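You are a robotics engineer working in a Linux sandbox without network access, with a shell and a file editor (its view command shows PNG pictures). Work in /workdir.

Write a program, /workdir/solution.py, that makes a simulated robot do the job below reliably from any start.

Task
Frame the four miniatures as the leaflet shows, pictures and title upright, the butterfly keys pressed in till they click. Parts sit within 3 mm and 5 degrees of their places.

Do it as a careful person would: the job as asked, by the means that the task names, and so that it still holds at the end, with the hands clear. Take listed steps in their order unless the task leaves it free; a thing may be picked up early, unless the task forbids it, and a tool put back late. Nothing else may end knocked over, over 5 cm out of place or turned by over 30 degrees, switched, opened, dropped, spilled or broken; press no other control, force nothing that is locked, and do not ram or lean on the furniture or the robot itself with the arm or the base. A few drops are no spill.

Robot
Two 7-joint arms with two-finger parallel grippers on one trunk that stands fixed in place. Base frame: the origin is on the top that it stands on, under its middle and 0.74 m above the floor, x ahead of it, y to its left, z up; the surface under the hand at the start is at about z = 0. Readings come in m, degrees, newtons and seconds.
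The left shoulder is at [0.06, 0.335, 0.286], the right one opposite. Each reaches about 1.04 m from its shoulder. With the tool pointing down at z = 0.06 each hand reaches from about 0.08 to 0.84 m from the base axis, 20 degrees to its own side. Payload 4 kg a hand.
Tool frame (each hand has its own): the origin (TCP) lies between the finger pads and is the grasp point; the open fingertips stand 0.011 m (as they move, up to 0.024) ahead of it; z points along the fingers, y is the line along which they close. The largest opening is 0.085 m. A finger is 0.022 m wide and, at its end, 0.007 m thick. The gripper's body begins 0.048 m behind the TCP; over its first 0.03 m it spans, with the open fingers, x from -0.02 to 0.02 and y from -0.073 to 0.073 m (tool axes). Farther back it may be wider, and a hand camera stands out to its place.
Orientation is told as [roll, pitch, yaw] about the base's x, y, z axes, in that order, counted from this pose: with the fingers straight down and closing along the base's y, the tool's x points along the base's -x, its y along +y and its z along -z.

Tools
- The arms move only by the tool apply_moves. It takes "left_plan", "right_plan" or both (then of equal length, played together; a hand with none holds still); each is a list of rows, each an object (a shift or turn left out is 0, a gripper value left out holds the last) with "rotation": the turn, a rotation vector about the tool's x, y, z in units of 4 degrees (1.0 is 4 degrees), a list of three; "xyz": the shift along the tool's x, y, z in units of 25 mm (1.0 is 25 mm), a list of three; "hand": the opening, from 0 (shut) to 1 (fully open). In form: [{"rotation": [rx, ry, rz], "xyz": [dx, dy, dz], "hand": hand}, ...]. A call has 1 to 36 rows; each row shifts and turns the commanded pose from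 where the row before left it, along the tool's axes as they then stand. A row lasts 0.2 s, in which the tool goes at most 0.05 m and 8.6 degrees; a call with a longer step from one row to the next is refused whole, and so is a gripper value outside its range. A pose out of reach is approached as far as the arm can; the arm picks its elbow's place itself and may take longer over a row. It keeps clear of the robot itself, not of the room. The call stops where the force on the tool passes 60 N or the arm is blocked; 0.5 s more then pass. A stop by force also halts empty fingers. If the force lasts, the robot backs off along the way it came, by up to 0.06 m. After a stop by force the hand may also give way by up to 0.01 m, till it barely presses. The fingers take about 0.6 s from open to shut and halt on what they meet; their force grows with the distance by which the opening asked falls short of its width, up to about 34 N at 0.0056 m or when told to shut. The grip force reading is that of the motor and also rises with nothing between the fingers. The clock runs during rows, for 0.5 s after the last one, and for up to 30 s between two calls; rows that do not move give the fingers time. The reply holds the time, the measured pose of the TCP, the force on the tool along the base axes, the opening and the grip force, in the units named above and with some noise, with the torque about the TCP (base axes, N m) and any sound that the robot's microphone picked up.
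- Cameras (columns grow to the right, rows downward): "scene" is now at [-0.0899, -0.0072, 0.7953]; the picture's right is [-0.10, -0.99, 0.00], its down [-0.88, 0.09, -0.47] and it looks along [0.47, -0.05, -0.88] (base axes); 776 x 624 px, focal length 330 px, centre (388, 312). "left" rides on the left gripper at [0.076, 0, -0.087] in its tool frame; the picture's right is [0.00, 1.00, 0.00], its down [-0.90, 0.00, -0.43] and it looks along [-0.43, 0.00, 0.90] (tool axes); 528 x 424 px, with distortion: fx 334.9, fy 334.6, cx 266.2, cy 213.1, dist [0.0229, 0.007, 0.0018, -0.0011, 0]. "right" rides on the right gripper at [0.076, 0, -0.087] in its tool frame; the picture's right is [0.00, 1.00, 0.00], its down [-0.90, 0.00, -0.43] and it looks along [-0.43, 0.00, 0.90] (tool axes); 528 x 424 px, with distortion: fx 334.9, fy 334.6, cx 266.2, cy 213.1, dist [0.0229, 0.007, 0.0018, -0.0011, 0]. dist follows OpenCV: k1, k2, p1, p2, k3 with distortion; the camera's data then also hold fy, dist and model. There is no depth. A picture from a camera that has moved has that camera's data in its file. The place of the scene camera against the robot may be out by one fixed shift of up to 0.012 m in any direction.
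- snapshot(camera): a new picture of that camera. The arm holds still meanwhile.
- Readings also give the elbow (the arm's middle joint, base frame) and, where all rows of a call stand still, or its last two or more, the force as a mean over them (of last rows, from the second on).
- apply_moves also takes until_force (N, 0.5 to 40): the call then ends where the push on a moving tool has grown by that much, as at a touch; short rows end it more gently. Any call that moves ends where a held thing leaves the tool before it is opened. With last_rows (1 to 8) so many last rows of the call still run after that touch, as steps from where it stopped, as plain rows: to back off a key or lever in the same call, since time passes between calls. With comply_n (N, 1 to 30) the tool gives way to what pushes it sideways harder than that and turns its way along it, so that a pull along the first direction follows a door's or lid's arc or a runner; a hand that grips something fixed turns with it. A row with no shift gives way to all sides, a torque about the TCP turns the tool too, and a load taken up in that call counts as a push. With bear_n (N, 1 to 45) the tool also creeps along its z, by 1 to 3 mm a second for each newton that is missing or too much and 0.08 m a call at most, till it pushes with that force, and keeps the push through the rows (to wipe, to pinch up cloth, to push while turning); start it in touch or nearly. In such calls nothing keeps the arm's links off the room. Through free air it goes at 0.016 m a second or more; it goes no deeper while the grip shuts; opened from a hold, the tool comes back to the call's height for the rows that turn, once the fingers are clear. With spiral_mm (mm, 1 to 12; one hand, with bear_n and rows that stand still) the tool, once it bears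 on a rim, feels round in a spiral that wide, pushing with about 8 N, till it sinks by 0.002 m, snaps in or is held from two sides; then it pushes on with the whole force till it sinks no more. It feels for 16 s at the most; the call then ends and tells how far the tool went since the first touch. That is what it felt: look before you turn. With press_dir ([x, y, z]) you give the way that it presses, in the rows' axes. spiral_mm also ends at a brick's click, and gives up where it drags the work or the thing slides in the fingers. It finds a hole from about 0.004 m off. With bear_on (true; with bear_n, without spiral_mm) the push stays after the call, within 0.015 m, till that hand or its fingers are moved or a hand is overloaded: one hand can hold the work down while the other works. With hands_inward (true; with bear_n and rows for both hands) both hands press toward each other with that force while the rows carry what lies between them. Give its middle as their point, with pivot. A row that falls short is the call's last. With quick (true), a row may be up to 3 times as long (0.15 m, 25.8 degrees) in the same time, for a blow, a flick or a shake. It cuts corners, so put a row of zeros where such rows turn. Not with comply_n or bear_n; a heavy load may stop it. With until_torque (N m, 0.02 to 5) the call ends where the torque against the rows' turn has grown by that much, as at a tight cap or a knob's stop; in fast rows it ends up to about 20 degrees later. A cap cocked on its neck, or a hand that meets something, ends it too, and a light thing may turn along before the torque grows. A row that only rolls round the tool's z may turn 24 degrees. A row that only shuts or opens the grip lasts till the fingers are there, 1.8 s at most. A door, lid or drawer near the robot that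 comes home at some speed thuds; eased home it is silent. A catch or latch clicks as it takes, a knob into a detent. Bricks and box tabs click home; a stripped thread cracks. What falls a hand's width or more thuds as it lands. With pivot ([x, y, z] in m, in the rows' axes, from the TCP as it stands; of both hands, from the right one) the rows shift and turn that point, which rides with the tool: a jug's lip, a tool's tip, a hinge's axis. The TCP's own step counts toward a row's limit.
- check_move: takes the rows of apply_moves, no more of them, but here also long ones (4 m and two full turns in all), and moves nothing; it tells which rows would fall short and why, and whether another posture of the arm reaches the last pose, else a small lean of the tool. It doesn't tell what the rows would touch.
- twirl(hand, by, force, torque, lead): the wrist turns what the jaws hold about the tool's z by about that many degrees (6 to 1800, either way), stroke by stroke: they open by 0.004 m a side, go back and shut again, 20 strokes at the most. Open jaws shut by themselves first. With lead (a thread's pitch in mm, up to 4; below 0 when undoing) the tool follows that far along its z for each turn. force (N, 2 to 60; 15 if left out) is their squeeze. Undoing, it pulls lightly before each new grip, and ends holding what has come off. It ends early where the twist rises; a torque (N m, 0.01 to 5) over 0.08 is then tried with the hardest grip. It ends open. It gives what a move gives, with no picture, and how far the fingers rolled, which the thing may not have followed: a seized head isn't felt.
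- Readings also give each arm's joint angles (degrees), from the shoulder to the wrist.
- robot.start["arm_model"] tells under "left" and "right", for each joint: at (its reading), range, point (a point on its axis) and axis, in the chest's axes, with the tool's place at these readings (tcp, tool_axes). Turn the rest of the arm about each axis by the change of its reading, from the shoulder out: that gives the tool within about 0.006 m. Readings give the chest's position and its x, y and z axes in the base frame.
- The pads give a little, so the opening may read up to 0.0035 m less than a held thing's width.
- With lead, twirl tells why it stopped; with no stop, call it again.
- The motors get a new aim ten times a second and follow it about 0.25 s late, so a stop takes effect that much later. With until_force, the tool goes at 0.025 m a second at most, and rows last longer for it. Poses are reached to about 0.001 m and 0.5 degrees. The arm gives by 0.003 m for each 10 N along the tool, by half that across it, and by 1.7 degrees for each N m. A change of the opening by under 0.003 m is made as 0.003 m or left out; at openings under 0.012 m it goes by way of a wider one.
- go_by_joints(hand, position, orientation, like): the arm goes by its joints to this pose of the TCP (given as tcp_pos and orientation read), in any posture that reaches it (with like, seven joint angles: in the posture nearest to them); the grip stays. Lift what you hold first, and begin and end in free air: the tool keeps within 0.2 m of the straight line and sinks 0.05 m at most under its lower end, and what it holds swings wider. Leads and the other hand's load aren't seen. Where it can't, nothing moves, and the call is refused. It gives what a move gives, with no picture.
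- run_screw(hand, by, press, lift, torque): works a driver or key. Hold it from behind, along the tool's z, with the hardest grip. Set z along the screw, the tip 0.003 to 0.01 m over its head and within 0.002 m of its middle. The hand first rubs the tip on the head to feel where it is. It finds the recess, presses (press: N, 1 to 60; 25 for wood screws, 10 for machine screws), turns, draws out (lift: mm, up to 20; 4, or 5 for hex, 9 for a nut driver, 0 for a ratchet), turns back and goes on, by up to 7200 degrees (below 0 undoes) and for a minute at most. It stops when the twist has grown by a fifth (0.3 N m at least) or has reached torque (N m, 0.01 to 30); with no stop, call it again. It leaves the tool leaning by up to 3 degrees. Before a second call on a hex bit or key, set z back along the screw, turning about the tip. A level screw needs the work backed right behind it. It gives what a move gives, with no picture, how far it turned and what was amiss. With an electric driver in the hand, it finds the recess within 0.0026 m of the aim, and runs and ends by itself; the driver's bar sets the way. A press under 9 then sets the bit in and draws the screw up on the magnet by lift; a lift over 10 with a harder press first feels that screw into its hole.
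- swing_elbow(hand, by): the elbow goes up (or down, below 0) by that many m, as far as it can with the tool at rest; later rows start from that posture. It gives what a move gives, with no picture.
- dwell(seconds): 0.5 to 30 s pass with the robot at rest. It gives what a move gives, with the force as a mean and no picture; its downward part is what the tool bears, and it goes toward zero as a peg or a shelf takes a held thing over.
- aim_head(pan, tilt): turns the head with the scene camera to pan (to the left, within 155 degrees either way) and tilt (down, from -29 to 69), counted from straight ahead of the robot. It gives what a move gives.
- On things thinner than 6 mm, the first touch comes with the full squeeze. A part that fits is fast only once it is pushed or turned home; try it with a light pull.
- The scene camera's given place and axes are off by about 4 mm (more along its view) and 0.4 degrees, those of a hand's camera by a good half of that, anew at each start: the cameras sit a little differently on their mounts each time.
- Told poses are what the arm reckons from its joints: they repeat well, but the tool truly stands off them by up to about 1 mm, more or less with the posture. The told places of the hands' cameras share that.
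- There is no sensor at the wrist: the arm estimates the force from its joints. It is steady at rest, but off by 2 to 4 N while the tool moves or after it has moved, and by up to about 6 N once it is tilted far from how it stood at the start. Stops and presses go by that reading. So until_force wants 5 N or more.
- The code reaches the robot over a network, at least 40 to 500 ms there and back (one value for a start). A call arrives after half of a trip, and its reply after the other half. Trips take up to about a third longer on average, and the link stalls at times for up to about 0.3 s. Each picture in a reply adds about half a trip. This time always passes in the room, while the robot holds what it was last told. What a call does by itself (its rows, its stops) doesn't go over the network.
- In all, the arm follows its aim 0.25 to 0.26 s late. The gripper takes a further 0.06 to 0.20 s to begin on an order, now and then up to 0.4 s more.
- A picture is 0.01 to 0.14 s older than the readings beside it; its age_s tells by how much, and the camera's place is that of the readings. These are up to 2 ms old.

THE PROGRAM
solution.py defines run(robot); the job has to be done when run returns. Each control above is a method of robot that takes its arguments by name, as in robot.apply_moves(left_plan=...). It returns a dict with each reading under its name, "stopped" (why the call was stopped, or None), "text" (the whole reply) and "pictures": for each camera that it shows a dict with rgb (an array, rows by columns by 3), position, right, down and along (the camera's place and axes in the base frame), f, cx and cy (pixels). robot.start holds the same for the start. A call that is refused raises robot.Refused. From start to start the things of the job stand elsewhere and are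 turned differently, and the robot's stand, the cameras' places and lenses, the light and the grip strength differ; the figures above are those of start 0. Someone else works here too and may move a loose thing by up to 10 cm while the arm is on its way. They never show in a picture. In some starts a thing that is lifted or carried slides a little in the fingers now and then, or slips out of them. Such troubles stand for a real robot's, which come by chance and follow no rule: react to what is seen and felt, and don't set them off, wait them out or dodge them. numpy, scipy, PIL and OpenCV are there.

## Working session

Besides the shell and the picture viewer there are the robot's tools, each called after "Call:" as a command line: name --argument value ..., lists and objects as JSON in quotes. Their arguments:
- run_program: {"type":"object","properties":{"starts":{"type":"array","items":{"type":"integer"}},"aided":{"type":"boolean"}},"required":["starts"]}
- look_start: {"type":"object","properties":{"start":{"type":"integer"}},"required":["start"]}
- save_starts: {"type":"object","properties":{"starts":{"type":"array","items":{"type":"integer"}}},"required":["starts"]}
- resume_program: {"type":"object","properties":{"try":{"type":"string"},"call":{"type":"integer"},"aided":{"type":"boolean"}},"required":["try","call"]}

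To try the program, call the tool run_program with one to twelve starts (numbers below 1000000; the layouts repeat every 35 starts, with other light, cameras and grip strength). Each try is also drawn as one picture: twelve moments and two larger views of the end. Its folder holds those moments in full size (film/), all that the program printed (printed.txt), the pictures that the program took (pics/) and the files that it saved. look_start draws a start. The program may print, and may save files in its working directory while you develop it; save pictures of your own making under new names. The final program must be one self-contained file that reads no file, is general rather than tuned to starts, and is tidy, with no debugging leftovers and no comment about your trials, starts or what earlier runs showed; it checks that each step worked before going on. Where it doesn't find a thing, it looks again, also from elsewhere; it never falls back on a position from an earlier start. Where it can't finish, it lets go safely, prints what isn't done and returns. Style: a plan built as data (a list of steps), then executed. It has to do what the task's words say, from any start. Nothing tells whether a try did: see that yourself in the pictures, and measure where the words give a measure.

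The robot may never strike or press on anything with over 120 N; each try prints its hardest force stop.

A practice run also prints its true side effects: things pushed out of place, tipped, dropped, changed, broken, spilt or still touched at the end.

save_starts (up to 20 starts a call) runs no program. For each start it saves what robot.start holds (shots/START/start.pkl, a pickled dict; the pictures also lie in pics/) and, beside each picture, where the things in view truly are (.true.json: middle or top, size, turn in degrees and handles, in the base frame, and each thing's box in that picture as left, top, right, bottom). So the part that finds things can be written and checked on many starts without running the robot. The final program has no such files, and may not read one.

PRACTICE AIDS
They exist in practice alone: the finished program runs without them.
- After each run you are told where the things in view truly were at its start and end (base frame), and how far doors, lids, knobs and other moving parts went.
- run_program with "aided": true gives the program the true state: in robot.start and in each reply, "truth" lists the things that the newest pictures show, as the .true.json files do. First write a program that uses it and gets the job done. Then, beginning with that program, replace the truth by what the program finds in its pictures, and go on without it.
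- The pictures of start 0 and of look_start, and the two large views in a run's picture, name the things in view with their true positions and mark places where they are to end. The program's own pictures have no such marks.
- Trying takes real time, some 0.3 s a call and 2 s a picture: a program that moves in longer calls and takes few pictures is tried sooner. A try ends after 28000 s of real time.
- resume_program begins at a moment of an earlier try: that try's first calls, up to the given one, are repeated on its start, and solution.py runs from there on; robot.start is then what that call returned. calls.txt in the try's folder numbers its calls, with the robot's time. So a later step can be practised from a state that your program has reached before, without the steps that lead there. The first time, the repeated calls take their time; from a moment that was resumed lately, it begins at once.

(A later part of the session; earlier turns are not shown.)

```bash
cd /workdir; cat parts/c_vision.py parts/d_arms.py
```

```text
# ---------------------------------------------------------------- seeing

def told_pose(picture):
    T = pose(*(1000 * np.array(picture['position'])))
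    T[:3, :3] = Rotation.from_matrix(np.array([picture['right'], picture['down'], picture['along']]).T).as_matrix()
    return T


class View:
    """One picture and the pose of the camera that took it."""

    def __init__(self, picture, camera):
        self.pose = camera
        self.focal = np.array([picture['f'], picture.get('fy', picture['f'])])
        self.centre = np.array([picture['cx'], picture['cy']])
        self.dist = picture.get('dist', (0, 0, 0, 0, 0))
        self.image = np.asarray(picture['rgb'], np.float32)
        self.free = np.zeros(self.image.shape[:2], np.uint8)
        self.free[3:-3, 3:-3] = 1
        red, green, blue = np.moveaxis(np.log(cv2.GaussianBlur(self.image, (0, 0), 0.7) + 4), 2, 0)
        tones = np.dstack([red - green, blue - green, green])
        self.tones = tones - self.bench_tone(tones[::4, ::4].reshape(-1, 3))

    @staticmethod
    def bench_tone(tones):
        """The commonest greenish colour in the picture."""
        greenness = -tones[:, 0] - tones[:, 1]
        tones = tones[(greenness > 0.2) & (greenness < 0.62) & (tones[:, 2] > 4.0)]
        if len(tones) < 50:
            return np.array([-0.14, -0.2, 5.0], np.float32)
        counts, a, b = np.histogram2d(tones[:, 0], tones[:, 1], bins=50, range=[(-0.6, 0.4), (-0.7, 0.3)])
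        i, j = np.unravel_index(cv2.GaussianBlur(counts, (0, 0), 1).argmax(), counts.shape)
        near = np.hypot(tones[:, 0] - a[i] - 0.01, tones[:, 1] - b[j] - 0.01) < 0.06
        return np.median(tones[near], axis=0)

    def pixels(self, points):
        """Where points given in the camera's frame show."""
        depth = np.maximum(points[..., 2], 1.0)
        x, y = np.clip(points[..., 0] / depth, -3, 3), np.clip(points[..., 1] / depth, -3, 3)
        k1, k2, p1, p2, k3 = self.dist
        r2 = x * x + y * y
        gain = 1 + r2 * (k1 + r2 * (k2 + r2 * k3))
        return np.stack([x * gain + 2 * p1 * x * y + p2 * (r2 + 2 * x * x),
                         y * gain + 2 * p2 * x * y + p1 * (r2 + 2 * y * y)], axis=-1) * self.focal + self.centre

    def project(self, points):
        return self.pixels(carry(inv(self.pose), points))

    @staticmethod
    def sample(image, pixels, mode=cv2.INTER_LINEAR):
        grid = pixels.astype(np.float32)
        if grid.ndim == 2:
            return cv2.remap(image, grid[None], None, mode)[0]
        return cv2.remap(image, grid, None, mode)

    def shows(self, pixels):
        return self.sample(self.free, pixels, cv2.INTER_NEAREST) > 0

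    def hide(self, corners, margin=3):
        """Marks what a convex solid covers as not to be used."""
        hull = cv2.convexHull(self.project(corners).round().astype(np.int32))
        cv2.fillConvexPoly(self.free, hull, 0)
        cv2.polylines(self.free, [hull], True, 0, 2 * margin)

    def coloured(self, colour, pixels):
        """How well the picture has this colour at these pixels, from 0 to 1."""
        tones, (low, high) = self.sample(self.tones, pixels), np.array(COLOURS[colour]).T
        return np.clip(np.minimum(tones - low, high - tones).min(axis=-1) / 0.08 + 0.5, 0, 1)

    def brightness(self, T, xs, ys, z):
        """The picture's brightness on a grid in the frame T; rows follow ys."""
        grid = box(xs, ys, [z]).reshape(len(xs), len(ys), 3).swapaxes(0, 1)
        return self.sample(self.image, self.project(carry(T, grid))).mean(axis=-1)

    def trace(self, shape, T, reach):
        """Finds the edges of a shape with pose T in the camera's frame, up to `reach` pixels off."""
        points, along, weight = shape.edges(inv(T)[:3, 3])
        at = self.pixels(carry(T, points))
        tangent = self.pixels(carry(T, points + 0.1 * along)) - at
        tangent /= np.linalg.norm(tangent, axis=1, keepdims=True) + 1e-9
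        normal = tangent[:, ::-1] * (1, -1)
        keep = self.shows(at)
        if not keep.any():
            return points[keep], normal[keep], at[keep], weight[keep], weight[keep], 0.0
        seen = weight[keep].sum() / weight.sum()
        points, weight, at, tangent, normal = (v[keep] for v in (points, weight, at, tangent, normal))
        offsets = np.arange(-reach - 1, reach + 1.1, 0.5)
        line = at[:, None] + offsets[:, None] * normal[:, None]
        profile = sum(self.sample(self.image, line + s * tangent[:, None], cv2.INTER_CUBIC) for s in (-1, 0, 1)) / 3
        slope = np.sqrt(((profile[:, 2:] - profile[:, :-2]) ** 2).mean(axis=2))
        before, middle, after = slope[:, :-2], slope[:, 1:-1], slope[:, 2:]
        offsets = offsets[2:-2]
        peaks = np.where((middle >= before) & (middle > after), middle, 0)
        rows = np.arange(len(points))
        best = np.argmax(np.sqrt(peaks) * np.exp(-0.5 * (offsets / reach) ** 2), axis=1)
        before, middle, after = before[rows, best], middle[rows, best], after[rows, best]
        shift = offsets[best] + np.clip(0.25 * (before - after) / np.minimum(before - 2 * middle + after, -1e-6), -0.25, 0.25)
        contrast = peaks[rows, best] / (profile.mean(axis=(1, 2)) + 30)
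        return points, normal, at + shift[:, None] * normal, weight, np.clip((contrast - 0.02) / 0.04, 0, 1), seen


@dataclass
class Sighting:
    pose: np.ndarray
    support: float = 0.0    # share of the visible edges that the picture has
    seen: float = 0.0       # share of the edges that is visible


def fit_edges(views, shape, guess, sigma, x):
    """Moves the shape by x = (shift, turn), expected within `sigma` of zero, onto its edges."""
    starts = [inv(view.pose) @ guess for view in views]
    for reach in (4, 2.5, 1.5, 1.5):
        traces = [view.trace(shape, start @ pose(*x), reach) for view, start in zip(views, starts)]
        weight, strength = (np.concatenate([trace[i] for trace in traces]) for i in (3, 4))
        if len(weight) < 8:
            return Sighting(guess)

        def misses(x):
            return np.concatenate([((view.pixels(carry(start @ pose(*x), points)) - found) * normal).sum(axis=1)
                                   for view, start, (points, normal, found, *_) in zip(views, starts, traces)])

        miss = misses(x)
        slopes = np.column_stack([(misses(x + 0.01 * step) - miss) / 0.01 for step in np.eye(6)])
        change = np.zeros(6)
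        for scale in (reach, reach / 2, reach / 3, reach / 3):
            w = 200 * weight / weight.sum() * strength / (1 + ((miss + slopes @ change) / scale) ** 2) ** 2
            change = np.linalg.solve(slopes.T @ (slopes * w[:, None]) + np.diag(sigma ** -2),
                                     -slopes.T @ (miss * w) - x / sigma ** 2)
        x = x + change
    support = (weight * strength * np.exp(-0.5 * (misses(x) / 0.7) ** 2)).sum() / weight.sum()
    return Sighting(guess @ pose(*x), support, np.mean([trace[5] for trace in traces]))


# How far a fit may stray from its guess: shifts along, then turns about, x, y and z.
LYING = (20, 20, 0.05, 0.02, 0.02, 20)
ASKEW = (20, 20, 15, 15, 15, 20)


def refine(views, shape, guess, sigma=LYING, rings=(2,), heights=(0,)):
    """The best edge fit that is found from the guess and from rings of starts round it."""
    shifts = [(0, 0)] + [(radius * math.cos(a), radius * math.sin(a)) for radius in rings
                         for a in np.linspace(0, 2 * math.pi, max(6, round(1.5 * radius)), endpoint=False)]
    fits = [fit_edges(views, shape, guess, np.array(sigma, float), np.array([x, y, z, 0, 0, 0.0]))
            for x, y in shifts for z in heights]
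    return max(fits, key=lambda sighting: sighting.support)


def colour_share(view, prism, colour, T):
    pixels = view.project(carry(T, prism.face))
    shown = view.shows(pixels)
    return float(view.coloured(colour, pixels)[shown].mean()) if shown.any() else 0.0


def stencil(prism, yaw, step, size):
    """What the top of a prism looks like to `sweep`: edge directions, its face and a ring round it."""
    T, out = pose(yaw=yaw), np.zeros((size, size, 4), np.float32)
    cells = np.round(carry(T, prism.points)[:, :2] / step).astype(int) + size // 2
    normal = prism.outward @ T[:3, :3].T
    angle = 2 * np.arctan2(normal[:, 1], normal[:, 0])
    np.add.at(out, (cells[:, 1], cells[:, 0], 0), np.cos(angle) / len(cells))
    np.add.at(out, (cells[:, 1], cells[:, 0], 1), np.sin(angle) / len(cells))
    ring = (prism.points + 14 * prism.outward)[prism.on_hull]
    for channel, points in ((2, prism.face), (3, ring)):
        cells = np.round(carry(T, points)[:, :2] / step).astype(int) + size // 2
        np.add.at(out, (cells[:, 1], cells[:, 0], channel), 1 / len(cells))
    return out


def sweep(view, prism, colour, centre, half, step, yaws, floor=0.0, count=4):
    """The likeliest poses, with scores, of a prism that lies at height `floor` within `half` of `centre`."""
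    pad = math.ceil((prism.radius + 15) / step)
    xs, ys = (centre[i] + step * np.arange(-round(half[i] / step) - pad, round(half[i] / step) + pad + 1) for i in (0, 1))
    pixels = view.project(np.dstack([*np.meshgrid(xs, ys), np.full((len(ys), len(xs)), floor + prism.height)]))
    shown = view.shows(pixels)
    image = np.log(view.sample(cv2.GaussianBlur(view.image, (0, 0), 0.8), pixels) + 20)
    gx, gy = (cv2.Sobel(image, cv2.CV_32F, i, 1 - i) / 8 for i in (1, 0))
    scale = shown / ((gx * gx + gy * gy).sum(axis=2) + 0.06 ** 2)
    tint = view.coloured(colour, pixels) * shown
    features = np.dstack([(gx * gx - gy * gy).sum(axis=2) * scale, 2 * (gx * gy).sum(axis=2) * scale,
                          0.7 * tint, -0.5 * tint]).astype(np.float32)
    scores = np.array([cv2.matchTemplate(features, stencil(prism, yaw, step, 2 * pad + 1), cv2.TM_CCORR) for yaw in yaws])
    scores *= cv2.dilate(tint, np.ones((9, 9)))[pad:-pad, pad:-pad] > 0.5
    found = []
    for _ in range(count):
        k, j, i = np.unravel_index(scores.argmax(), scores.shape)
        T = pose(xs[i + pad], ys[j + pad], floor, yaw=yaws[k])
        found.append((float(scores[k, j, i]), T))
        taken = np.zeros(scores.shape[1:], np.uint8)
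        outline = ((carry(T, prism.corners)[:, :2] - (xs[pad], ys[pad])) / step).round().astype(np.int32)
        cv2.fillConvexPoly(taken, cv2.convexHull(outline), 1)
        scores[:, cv2.dilate(taken, np.ones((3, 3)), iterations=math.ceil(7 / step)) > 0] = -1
    return found


# ---------------------------------------------------------------- the arms

HANDS = ('left', 'right')
SIDE = {'left': 1, 'right': -1}
JOINT_SIGNS = {'left': np.array([-1, 1, 1, 1, 1, 1, 1]), 'right': np.array([1, 1, -1, 1, -1, 1, -1])}
UPPER_ARM, FOREARM, WRIST_TO_TCP = 420.8, 314.4, 309.5
JOINT_LOW = np.array([-165, 5, -165, 10, -165, 8, -165])
JOINT_HIGH = np.array([165, 120, 165, 141, 165, 112, 165])
SWIVELS = (20, 0, 40, -20, 60)
DOWN = pose(pitch=180)
FULL_OPENING = 85.0
SAFE_HEIGHT = 54.0


def other(hand):
    return HANDS[1 - HANDS.index(hand)]


def shoulder(hand):
    return np.array([60.0, 330.0 * SIDE[hand], 286.0])


def fingertip(opening):
    """How far the fingertips stand ahead of the TCP."""
    return float(np.interp(opening, (0, 14, 32, 42, 56, 68, 85), (23.6, 24.1, 23.1, 22.0, 19.6, 16.5, 10.7)))


def finger_solids(opening):
    """The corners of both fingers' pads, backings and links in the tool's frame."""
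    tip, inner = fingertip(opening), opening / 2
    return [box((-reach, reach), (side * (inner + near), side * (inner + far)), (back, front))
            for side in (1, -1) for reach, near, far, back, front in
            ((11, 0, 7, tip - 38, tip), (8, 7, 13, tip - 38, tip - 4), (15, 0, 25, -60, tip - 32), (20, 8, 75, -65, tip - 50))]


def bend(turn, lean):
    return pose(pitch=lean, yaw=turn)[:3, :3]


def arm_at(hand, joints):
    """The elbow's place and the tool's pose at these joint angles."""
    a = joints * JOINT_SIGNS[hand]
    upper = bend(a[0], a[1])
    fore = upper @ bend(a[2], a[3])
    elbow = shoulder(hand) + UPPER_ARM * upper[:, 2]
    T = np.eye(4)
    T[:3, :3] = fore @ bend(a[4], a[5]) @ bend(a[6] + 180, 0)
    T[:3, 3] = elbow + FOREARM * fore[:, 2] + WRIST_TO_TCP * T[:3, 2]
    return elbow, T


def joints_for(hand, T, swivel):
    """The joint angles for a tool pose with the elbow swung outward by `swivel`, or None."""
    reach = T[:3, 3] - WRIST_TO_TCP * T[:3, 2] - shoulder(hand)
    length = np.linalg.norm(reach)
    if not 200 < length < UPPER_ARM + FOREARM:
        return None
    axis = reach / length
    up = np.array([0, 0, 1]) - axis * axis[2]
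    up /= np.linalg.norm(up)
    outward = SIDE[hand] * np.array([-axis[1], axis[0], 0]) / np.hypot(axis[0], axis[1])
    ahead = (UPPER_ARM ** 2 - FOREARM ** 2 + length ** 2) / (2 * length)
    swing = math.radians(swivel)
    elbow = axis * ahead + math.sqrt(UPPER_ARM ** 2 - ahead ** 2) * (up * math.cos(swing) + outward * math.sin(swing))
    angles, axes = [], np.eye(3)
    for link in (elbow, reach - elbow, T[:3, 2]):
        x, y, z = axes.T @ link
        angles += [math.degrees(math.atan2(y, x)), math.degrees(math.atan2(math.hypot(x, y), z))]
        axes = axes @ bend(*angles[-2:])
    x, y, _ = axes.T @ -T[:3, 0]
    joints = np.array(angles + [math.degrees(math.atan2(y, x))]) * JOINT_SIGNS[hand]
    return joints if np.all((joints >= JOINT_LOW) & (joints <= JOINT_HIGH)) else None


def balls_between(a, b, radius):
    count = max(2, math.ceil(math.dist(a, b) / radius) + 1)
    return np.column_stack([np.linspace(a, b, count), np.full(count, radius)])


def moved_balls(T, balls):
    return np.column_stack([carry(T, balls[:, :3]), balls[:, 3]])


def hand_balls(opening):
    """Balls (x, y, z, radius) in the tool's frame that cover the hand, its camera and the wrist."""
    tip, inner = fingertip(opening), opening / 2
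    halves = [(0, inner + 5, tip - 10, 12), (0, inner + 9, tip - 34, 17), (0, 42 + inner / 5, -52, 23), (42, 22, -152, 30)]
    return np.array([(x, side * y, z, radius) for x, y, z, radius in halves for side in (1, -1)]
                    + [(0, 0, -65, 30), (0, 0, -105, 42), (76, 0, -98, 28), (45, 0, -120, 25)]
                    + [(0, 0, z, 47) for z in (-155, -205, -255, -305)])


def arm_balls(hand, elbow, T, tool_balls):
    """Balls round the tool, then round the forearm and the outer part of the upper arm."""
    wrist = T[:3, 3] - WRIST_TO_TCP * T[:3, 2]
    return np.vstack([moved_balls(T, tool_balls), balls_between(wrist, elbow, 50),
                      balls_between(elbow, (elbow + 2 * shoulder(hand)) / 3, 52)])


MAST = np.vstack([balls_between((0, 0, 10), (0, 0, 70), 50), balls_between((-85, 0, 105), (48, 0, 105), 28),
                  balls_between((-10, 0, 115), (-100, 0, 770), 34), [(-95, 0, 800, 70)]])


def base_balls(hand):
    x, y, z = shoulder(hand)
    return np.vstack([balls_between((x, y, 10), (x, y, 220), 50), [(x, y, z, 68)]])


def parked(hand):
    """The pose and joint angles in which an arm waits, high and out at its own side."""
    outward = pose(*shoulder(hand)[:2], yaw=70 * SIDE[hand])
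    T = outward @ pose(390, 0, 370, yaw=180) @ DOWN
    return T, joints_for(hand, T, 0)


class Room:
    """What an arm has to keep clear of while the other one waits."""

    def __init__(self, board, leaflet, waiting=None, pan=0.0):
        self.board, self.leaflet = board, leaflet
        self.robot = {}
        for hand in HANDS:
            idle = other(hand)
            elbow, T = arm_at(idle, parked(idle)[1] if waiting is None else waiting[idle])
            self.robot[hand] = np.vstack([moved_balls(pose(yaw=pan), MAST), base_balls(hand), base_balls(idle),
                                          arm_balls(idle, elbow, T, hand_balls(FULL_OPENING))])

    def clearance(self, hand, joints, tool_balls, shift=0.0):
        elbow, T = arm_at(hand, joints)
        T[:3, 3] += shift
        balls = arm_balls(hand, elbow, T, tool_balls)
        centres, fixed = balls[:, :3], self.robot[hand]
        gaps = [(np.linalg.norm(centres[:, None] - fixed[:, :3], axis=2) - fixed[:, 3]).min(axis=1)]
        x, y, z = carry(inv(self.leaflet), centres).T
        solids = [(abs(x) - 210, 0.47 * z - 0.88 * (y + 12), z - 265)]
        x, y, z = carry(inv(self.board), centres).T
        solids += [(670 - abs(x), z - 270), (530 - abs(x), 270 - y, z - 220), (440 - y,)]  # bench ends, back corners, wall
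        gaps += [np.linalg.norm(np.maximum(solid, 0), axis=0) for solid in solids]
        return (np.min(gaps, axis=0) - balls[:, 3]).min()

    def posture(self, hand, poses, tool_balls):
        """The cost and the joint angles at the first pose of the best way to reach all these poses."""
        best = (math.inf, None)
        for rank, swivel in enumerate(SWIVELS):
            cost, found = 0.5 * rank, []
            for T in poses:
                joints = joints_for(hand, T, swivel) if cost < best[0] else None
                gap = -1 if joints is None else self.clearance(hand, joints, tool_balls)
                if gap < 2:
                    break
                slack = np.minimum(joints - JOINT_LOW, JOINT_HIGH - joints) / (25, 8, 25, 12, 25, 10, 25)
                cost += 4 * max(0, 1 - gap / 25) + 1.5 * np.maximum(0, 1 - slack).sum()
                found.append(joints)
            if len(found) == len(poses) and cost < best[0]:
                best = (cost, found[0])
        return best

    def passable(self, hand, start, goal, tool_balls):
        """Whether the arm can turn its joints evenly from one (pose, joints) to another."""
        (A, from_joints), (B, to_joints) = start, goal
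        error = A[:3, 3] - arm_at(hand, from_joints)[1][:3, 3]
        bottom = [(moved_balls(T, tool_balls) @ (0, 0, 1, -1)).min() for T in (A, B)]
        room = min(12, *(self.clearance(hand, q, tool_balls, e) - 3 for q, e in ((from_joints, error), (to_joints, 0))))
        for share in np.linspace(0, 1, 4 + int(abs(to_joints - from_joints).max() / 8))[1:-1]:
            joints, shift = from_joints + (to_joints - from_joints) * share, error * (1 - share)
            T = pose(*shift) @ arm_at(hand, joints)[1]
            if ((moved_balls(T, tool_balls) @ (0, 0, 1, -1)).min() < min(SAFE_HEIGHT, min(bottom) - 3)
                    or T[2, 3] < min(A[2, 3], B[2, 3]) - 30
                    or math.dist(T[:3, 3], A[:3, 3] + (B[:3, 3] - A[:3, 3]) * share) > 140
                    or self.clearance(hand, joints, tool_balls, shift) < room):
                return False
        return True

    def route(self, hand, start, goal, tool_balls, lift=0, depth=3):
        """The stops (pose, joints) on a free way to the goal, or None; `lift` asks for a detour."""
        if not lift and self.passable(hand, start, goal, tool_balls):
            return [goal]
        middle = (start[1] + goal[1]) / 2
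        T = arm_at(hand, middle)[1]
        T[2, 3] = (start[0][2, 3] + goal[0][2, 3]) / 2 + lift
        inward = (self.board[:3, 3] - T[:3, 3]) * (1, 1, 0)
        tried = 0
        for rise, pull in ((8, 0), (60, 0), (8, 0.4), (140, 0), (60, 0.7), (240, 0), (140, 0.7), (330, 0.3)) if depth else ():
            via = pose(*(inward * pull + (0, 0, rise))) @ T
            options = [q for q in (joints_for(hand, via, swivel) for swivel in SWIVELS)
                       if q is not None and self.clearance(hand, q, tool_balls) > 15]
            if options and tried < 3:
                tried += 1
                stop = (via, min(options, key=lambda q: abs(q - middle).sum()))
                first = self.route(hand, start, stop, tool_balls, 0, depth - 1)
                second = first and self.route(hand, stop, goal, tool_balls, 0, depth - 1)
                if second:
                    return first + second
        return None
```

```bash
cd /workdir; cat parts/e_kinds.py parts/f_motion.py parts/g_telling.py
```

```text
# ---------------------------------------------------------------- parts and how to hold them

@dataclass(frozen=True, eq=False)
class Kind:
    name: str
    shape: Prism
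    colour: str
    width: float            # between the fingers
    spins: tuple            # turns of the hand about the part in which it can be gripped
    tips: tuple             # heights of the fingertips above the part's underside, best first
    offsets: tuple          # places along the part at which it can be gripped, best first
    max_tilt: float
    period: int             # the turn after which its outline repeats
    look: tuple             # shift of the tool, in its own axes, from the grip to the look
    hover: tuple            # from the seat to where it is measured: backward, inward, up
    entry: float            # height above the seat at which it first meets the frame
    stop: float = 0.0       # height above the seat at which it is let go
    turns: tuple = (0,)     # turns in which it may sit


MINIATURES = {colour: Kind(f'{colour} miniature', MINIATURE, colour, 56, (0, 90, 180, 270), (5, 7.5), (0, 9, -9), 20,
                           90, (0, 0, -95), (0, 0, 55), 3) for colour in ('green', 'yellow', 'red', 'blue')}
MOULDINGS = Kind('moulding', MOULDING, 'dark wood', 32, (0, 180), (8, 13), (10, 25, 45, -15), 40,
                 360, (15, 0, -130), (15, 50, 48), 10)
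KEYS = Kind('butterfly key', KEY, 'pale wood', 22, (90, 270), (6, 7.5), (0,), 20,
            180, (0, 0, -80), (25, 0, 30), 9.5, stop=4, turns=(0, 180))
TITLE = Kind('title plate', PLATE, 'brass', 18, (0, 180), (2.5,), (0, 14, -14), 20,
             180, (0, 0, -80), (35, 30, 28), 9)
TILT_COST = {0: 0, 10: 2, 20: 4, -10: 5, 30: 6, -20: 9, 40: 10}


@dataclass(eq=False)
class Part:
    """What is believed about a loose part."""
    kind: Kind
    pose: np.ndarray
    pinned: bool = None     # None until a moulding has been seen from near
    lost: bool = False      # it lies somewhere near this pose, perhaps aslant

    @property
    def askew(self):
        return self.pose[2, 3] > 1 or lean_of(self.pose) > 1


@dataclass
class Grasp:
    hand: str
    tool: np.ndarray        # the tool's pose in the part's frame
    opening: float          # of the fingers as they come down
    turn: int               # of the part in its seat
    cost: float
    joints: np.ndarray      # at the look before the grip
    stopover: np.ndarray = None     # where the part is laid down, if it cannot go straight to its seat


def grip_pose(width, spin, tilt, offset, tip):
    """The tool's pose in a part's frame, with the lowest corner of the fingers at height `tip`."""
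    height = tip + 11 * abs(math.sin(math.radians(tilt)))
    return pose(yaw=spin) @ pose(-offset, 0, height, pitch=tilt) @ DOWN @ pose(z=-fingertip(width))


def finger_overlap(T, width, opening, obstacles):
    """How deep the fingers at pose T reach into the bench or the (prism, pose) obstacles."""
    tip = fingertip(width)
    points = carry(T, np.vstack([box((-11, 0, 11), side * np.array([width / 2 + 1, opening / 2 + 7]), [tip]) for side in (1, -1)]
                                + [box((-8, 8), (-opening / 2 - 13, opening / 2 + 13), [tip - 4])]))
    worst = max(0.0, 1 - points[:, 2].min())
    for prism, place in obstacles:
        if math.dist(place[:2, 3], T[:2, 3]) < prism.radius + 80:
            local = carry(inv(place), points)
            worst = max(worst, np.minimum(prism.depth(local) + 1.5, prism.height + 1 - local[:, 2]).max())
    return worst


def load_balls(kind, tool):
    """Balls in the tool's frame round a held part."""
    radius = kind.shape.height / 2
    ends = kind.shape.outline[:, 0].max() - radius
    return moved_balls(inv(tool), balls_between((-ends, 0, radius), (ends, 0, radius), radius))


def hover_pose(kind, seat, tool):
    """Where the tool holds a part so that the camera sees both the part and its seat."""
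    backward, inward, up = kind.hover
    T = seat @ tool
    ahead = T[:3, 0] * (1, 1, 0)
    return pose(*(-backward * ahead / np.linalg.norm(ahead) + inward * seat[:3, 1] + (0, 0, up))) @ T


def grips(part, obstacles, failed):
    """The ways to grip a part as (cost, tool pose in its frame, opening), cheapest first."""
    kind, options = part.kind, []
    for spin, tilt, (rank, offset) in itertools.product(kind.spins, TILT_COST, enumerate(kind.offsets)):
        if abs(tilt) <= kind.max_tilt:
            variants = []
            for (place, tip), (narrow, gap) in itertools.product(enumerate(kind.tips), enumerate((13, 7))):
                tool = grip_pose(kind.width, spin, tilt, offset, tip)
                overlap = finger_overlap(part.pose @ tool, kind.width, kind.width + gap, obstacles)
                repeats = sum(np.less(apart(part.pose @ tool, T), (6, 8)).all() for T in failed)
                variants.append((TILT_COST[tilt] + 2 * rank + 1.5 * place + narrow + 8 * repeats
                                 + (10 + 3 * overlap) * (overlap > 0), tool, kind.width + gap))
            options.append(min(variants, key=lambda variant: variant[0]))
    return sorted(options, key=lambda option: option[0])


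def choose_grasp(room, part, options, seat, joints_now, busy):
    """The cheapest of these grips with which one hand can take the part and put it at `seat`, or None."""
    kind, best = part.kind, None
    for (base, tool, opening), hand in itertools.product(options, HANDS):
        cost = base + 2 * (hand != busy)
        if best and cost >= best.cost:
            continue
        grip, balls = part.pose @ tool, hand_balls(opening)
        pick, at_pick = room.posture(hand, [grip @ pose(*kind.look), grip], balls)
        for turn in kind.turns if at_pick is not None else ():
            goal = seat @ pose(yaw=turn)
            place, at_place = room.posture(hand, [hover_pose(kind, goal, tool), goal @ tool], balls)
            if at_place is not None:
                total = cost + pick + place + (abs(at_pick - joints_now[hand]).max() + abs(at_place - at_pick).max()) / 100
                if not best or total < best.cost:
                    best = Grasp(hand, tool, opening, turn, total, at_pick)
    return best


# ---------------------------------------------------------------- moving

class Trouble(Exception):
    """A step went wrong; it may be tried again."""


def tool_in(reading, hand):
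    return pose(*(1000 * np.array(reading[f'{hand}_tcp_pos'])), *reading[f'{hand}_orientation']) @ DOWN


class Arms:
    """The robot's controls in mm and poses.  One hand works while the other is parked."""

    def __init__(self, robot):
        self.robot, self.reading = robot, robot.start
        self.camera = {hand: inv(tool_in(robot.start, hand)) @ told_pose(robot.start['pictures'][hand]) for hand in HANDS}
        self.room = None
        self.hand = None    # the one at work
        self.aim = None     # its commanded pose, from which rows count
        self.load = None    # (kind, the tool's pose in the part's frame) of what it holds
        self.fallen = None  # the part that last slipped out of the fingers
        self.heard = ''

    @property
    def tool(self):
        return tool_in(self.reading, self.hand)

    @property
    def opening(self):
        return 1000 * self.reading[f'{self.hand}_grip_width']

    @property
    def joints(self):
        return {hand: np.array(self.reading[f'{hand}_joint angles']) for hand in HANDS}

    @property
    def balls(self):
        return np.vstack([hand_balls(self.opening)] + ([load_balls(*self.load)] if self.load else []))

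    def look(self):
        view = View(self.robot.snapshot(camera=self.hand)['pictures'][self.hand], self.tool @ self.camera[self.hand])
        for corners in finger_solids(self.opening):
            view.hide(carry(self.tool, corners))
        return view

    def note(self, reply):
        """Takes in a reply; tells whether the call was stopped."""
        self.reading = reply
        if reply['stopped']:
            self.aim = self.tool
        self.heard += str(reply.get('heard', ''))
        if self.load and (self.opening < self.load[0].width - 4 or 'left the tool' in str(reply['stopped'])):
            (kind, held), self.load, self.aim = self.load, None, self.tool
            T = self.tool @ inv(held)
            self.fallen = Part(kind, pose(*T[:2, 3], yaw=yaw_of(T)), lost=True)
            raise Trouble(f'the {kind.name} slipped out of the fingers')
        return bool(reply['stopped'])

    def play(self, rows, **options):
        return self.note(self.robot.apply_moves(**{f'{self.hand}_plan': rows}, **options))

    def move(self, *poses, stride=30.0, opening=None, **options):
        """Goes straight through these poses; tells whether it was stopped on the way."""
        rows, path = [], [self.aim]
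        for goal in poses:
            distance, angle = apart(path[-1], goal)
            for left in range(max(1, math.ceil(distance / stride), math.ceil(angle / 6)), 0, -1):
                now, then = path[-1], between(path[-1], goal, 1 / left)
                rows.append({'xyz': ((inv(now) @ then)[:3, 3] / 25).tolist(),
                             'rotation': (turn_between(now, then) / 4).tolist()})
                path.append(then)
        if opening is not None:
            rows[0]['hand'] = min(1.0, opening / FULL_OPENING)
        for first in range(0, len(rows), 36):
            if self.play(rows[first:first + 36], **options):
                if 'as much as was asked' in self.reading['stopped']:
                    self.aim = nearest_on(path[first:first + 37], self.tool[:3, 3])
                return True
        self.aim = path[-1]
        return False

    def feel(self, *poses, force=8.0):
        """Goes slowly through these poses; tells whether it met something."""
        return self.move(*poses, stride=3.0, until_force=force)

    def bear(self, force, **options):
        """Presses straight down with this force."""
        self.play([{'xyz': [0, 0, 0]}] * 3, bear_n=force, press_dir=(-self.tool[2, :3]).tolist(), **options)
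        self.aim = self.tool

    def set_fingers(self, opening):
        self.play([{'hand': float(np.clip(opening / FULL_OPENING, 0, 1))}, {'xyz': [0, 0, 0]}])

    def rise(self, height=SAFE_HEIGHT + 6):
        """Lifts the hand straight up till it and its load are this far above the bench."""
        missing = height - (moved_balls(self.tool, self.balls) @ (0, 0, 1, -1)).min()
        if missing > 3:
            self.move(raised(self.aim, min(missing, 12)), raised(self.aim, missing), stride=15)

    def travel(self, goal, joints=None):
        """Takes the working hand through free air to a pose."""
        if joints is None:
            joints = self.room.posture(self.hand, [goal], self.balls)[1]
        if joints is None:
            raise Trouble('a pose is out of reach')
        self.rise()
        for lift in (0, 30, 120, 240):
            stops = self.room.route(self.hand, (self.tool, self.joints[self.hand]), (goal, joints), self.balls, lift)
            try:
                for T, like in stops or ():
                    orientation = Rotation.from_matrix((T @ DOWN)[:3, :3]).as_euler('xyz', degrees=True)
                    if self.note(self.robot.go_by_joints(hand=self.hand, position=(T[:3, 3] / 1000).tolist(),
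                                                         orientation=orientation.tolist(), like=like.tolist())):
                        raise Trouble('the arm was stopped on its way')
                    self.aim = T
            except self.robot.Refused:
                continue
            if stops:
                return
        raise Trouble('there is no free way for the arm')

    def easiest(self, options, balls):
        """Of several (hand, poses, cost), the hand, poses and first joint angles that take the least effort."""
        best = (math.inf, None)
        for hand, poses, cost in options:
            cost += 3 * (hand != self.hand)
            effort, joints = self.room.posture(hand, poses, balls) if cost < best[0] else (0, None)
            if joints is not None:
                cost += effort + abs(joints - self.joints[hand]).max() / 60
                best = min(best, (cost, (hand, poses, joints)), key=lambda choice: choice[0])
        if best[1] is None:
            raise Trouble('neither hand can get there')
        return best[1]

    def survey_from(self, point, height):
        """Two pictures of a point's surroundings, taken side by side by the hand that gets there best."""
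        aims = [(tilt, pose(*point, yaw=yaw) @ pose(pitch=tilt) @ pose(z=height) @ DOWN)
                for tilt in (10, 25, -10, 40) for yaw in range(0, 360, 45)]
        hand, (first, second), joints = self.easiest([(hand, [T @ pose(y=-25), T @ pose(y=25)], abs(tilt - 10) / 8)
                                                      for tilt, T in aims for hand in HANDS], hand_balls(FULL_OPENING))
        self.use(hand)
        self.open_wide()
        self.travel(first, joints)
        views = [self.look()]
        self.move(second)
        return views + [self.look()]

    def open_wide(self):
        if self.opening < FULL_OPENING - 5:
            self.rise()
            self.set_fingers(FULL_OPENING)

    def park(self):
        if self.hand:
            self.travel(*parked(self.hand))
        self.hand = None

    def use(self, hand):
        if hand != self.hand:
            self.park()
            self.hand = hand
            self.aim = self.tool


# ---------------------------------------------------------------- making things out

def upright(view, kind, T):
    """The pose turned so that its y points to the top of the picture or title."""
    def sky(T):
        across, band = np.arange(-24, 25, 2.0), np.arange(12, 25, 2.0)
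        return view.brightness(T, across, band, MINIATURE.height).mean() - view.brightness(T, across, -band, MINIATURE.height).mean()

    def word_gap(T):
        return view.brightness(T, np.arange(-7.6, -6, 0.4), np.arange(-2, 2.1, 0.5), PLATE.height).mean()

    if kind.shape is MINIATURE:
        return max((T @ pose(yaw=turn) for turn in (0, 90, 180, 270)), key=sky)
    return max((T, T @ pose(yaw=180)), key=word_gap) if kind is TITLE else T


def has_pins(view, T):
    tints = [view.coloured('gold', view.project(carry(T @ place, box((-1, 0, 1), (-1, 0, 1), (27, 31))))) for _, place in PINS]
    return bool(np.mean(tints) > 0.25)


def likely_poses(view, kind, centre, half, floor, count):
    step, turn = max(1.0, kind.shape.radius / 50), min(10, round(300 / kind.shape.radius))
    return sweep(view, kind.shape, kind.colour, centre, (half, half), step, range(0, kind.period, turn), floor, count)


def distinct(kind, sightings):
    """The sightings, best first, without those that overlap a better one."""
    kept = []
    for sighting in sorted(sightings, key=lambda s: -s.support):
        face = carry(sighting.pose, kind.shape.face[::5])
        if all((kind.shape.depth(carry(inv(better.pose), face)) > 0).mean() < 0.15 for better in kept):
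            kept.append(sighting)
    return kept


def spot(view, kind, centre, half):
    """The parts of this kind that a near picture shows lying flat on the bench round `centre`."""
    fits = [refine([view], kind.shape, T) for score, T in likely_poses(view, kind, centre, half, 0, 3) if score > 0.45]
    return distinct(kind, [s for s in fits if s.support > 0.58 and colour_share(view, kind.shape, kind.colour, s.pose) > 0.4])


def spot_askew(views, kind, centre, half):
    """The parts of this kind that two near pictures show round `centre`, however they lie."""
    fits = []
    for floor in (0, 12, 25, 37):
        for score, T in likely_poses(views[0], kind, centre, half, floor, 3):
            if score > 0.35:
                fits.append(refine(views, kind.shape, refine(views[:1], kind.shape, T, ASKEW).pose, ASKEW))
    return distinct(kind, [s for s in fits if s.support > 0.55 and colour_share(views[0], kind.shape, kind.colour, s.pose) > 0.4])


def solve_camera(views, tools, rough):
    """A hand camera's true pose on its tool and the board's pose, from pictures of the pegs."""
    centres, pixels = np.array([carry(T, (0, 0, 5)) for T in PEGS]), []
    for view in views:
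        guess = sweep(view, BOARD, 'black', rough[:2, 3], (40, 40), 2, yaw_of(rough) + np.arange(-4, 5, 2), count=1)[0][1]
        pegs = refine([view], Group((PEG, T) for T in PEGS), raised(guess, BOARD.height), (6, 6, 8, 1, 1, 3), (4, 8), (0, -6, 6))
        if pegs.support < 0.6:
            raise Trouble('the pegs are not to be seen')
        pixels.append(view.project(carry(pegs.pose, centres)))

    def misses(x):
        board = rough @ pose(x[6], x[7], yaw=x[8])
        return np.concatenate([(view.pixels(carry(inv(view.pose @ pose(*x[:6])) @ board, centres)) - at)[view.shows(at)].ravel() / 0.25
                               for view, at in zip(views, pixels)] + [x / (4, 4, 5, 0.4, 0.4, 0.4, 30, 30, 5)])

    x = least_squares(misses, np.zeros(9)).x
    return inv(tools[0]) @ views[0].pose @ pose(*x[:6]), rough @ pose(x[6], x[7], yaw=x[8])


def held_pose(view, kind, expected, tool):
    """A held part's pose.  The jaws fix it across; along them it may have slid or swung."""
    jaws = pose(yaw=90 * round(yaw_of(inv(expected) @ tool @ DOWN) / 90))
    shape = Group([(kind.shape, inv(jaws))])
    across, twist = (0.1, 0.03) if kind is KEYS else (2, 1.0)
    firm = refine([view], shape, expected @ jaws, (2, across, 0.1, 0.1, 0.1, twist), (1.5,))
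    if firm.support < 0.7:
        swung = [refine([view], shape, expected @ jaws @ pose(pitch=pitch), (6, across, 5, 0.3, 10, twist), (3,), (0, -3, -6))
                 for pitch in (0, -6, 6)]
        firm = max([firm] + [s for s in swung if s.support > firm.support + 0.15], key=lambda s: s.support)
    return Sighting(firm.pose @ inv(jaws), firm.support, firm.seen)
```

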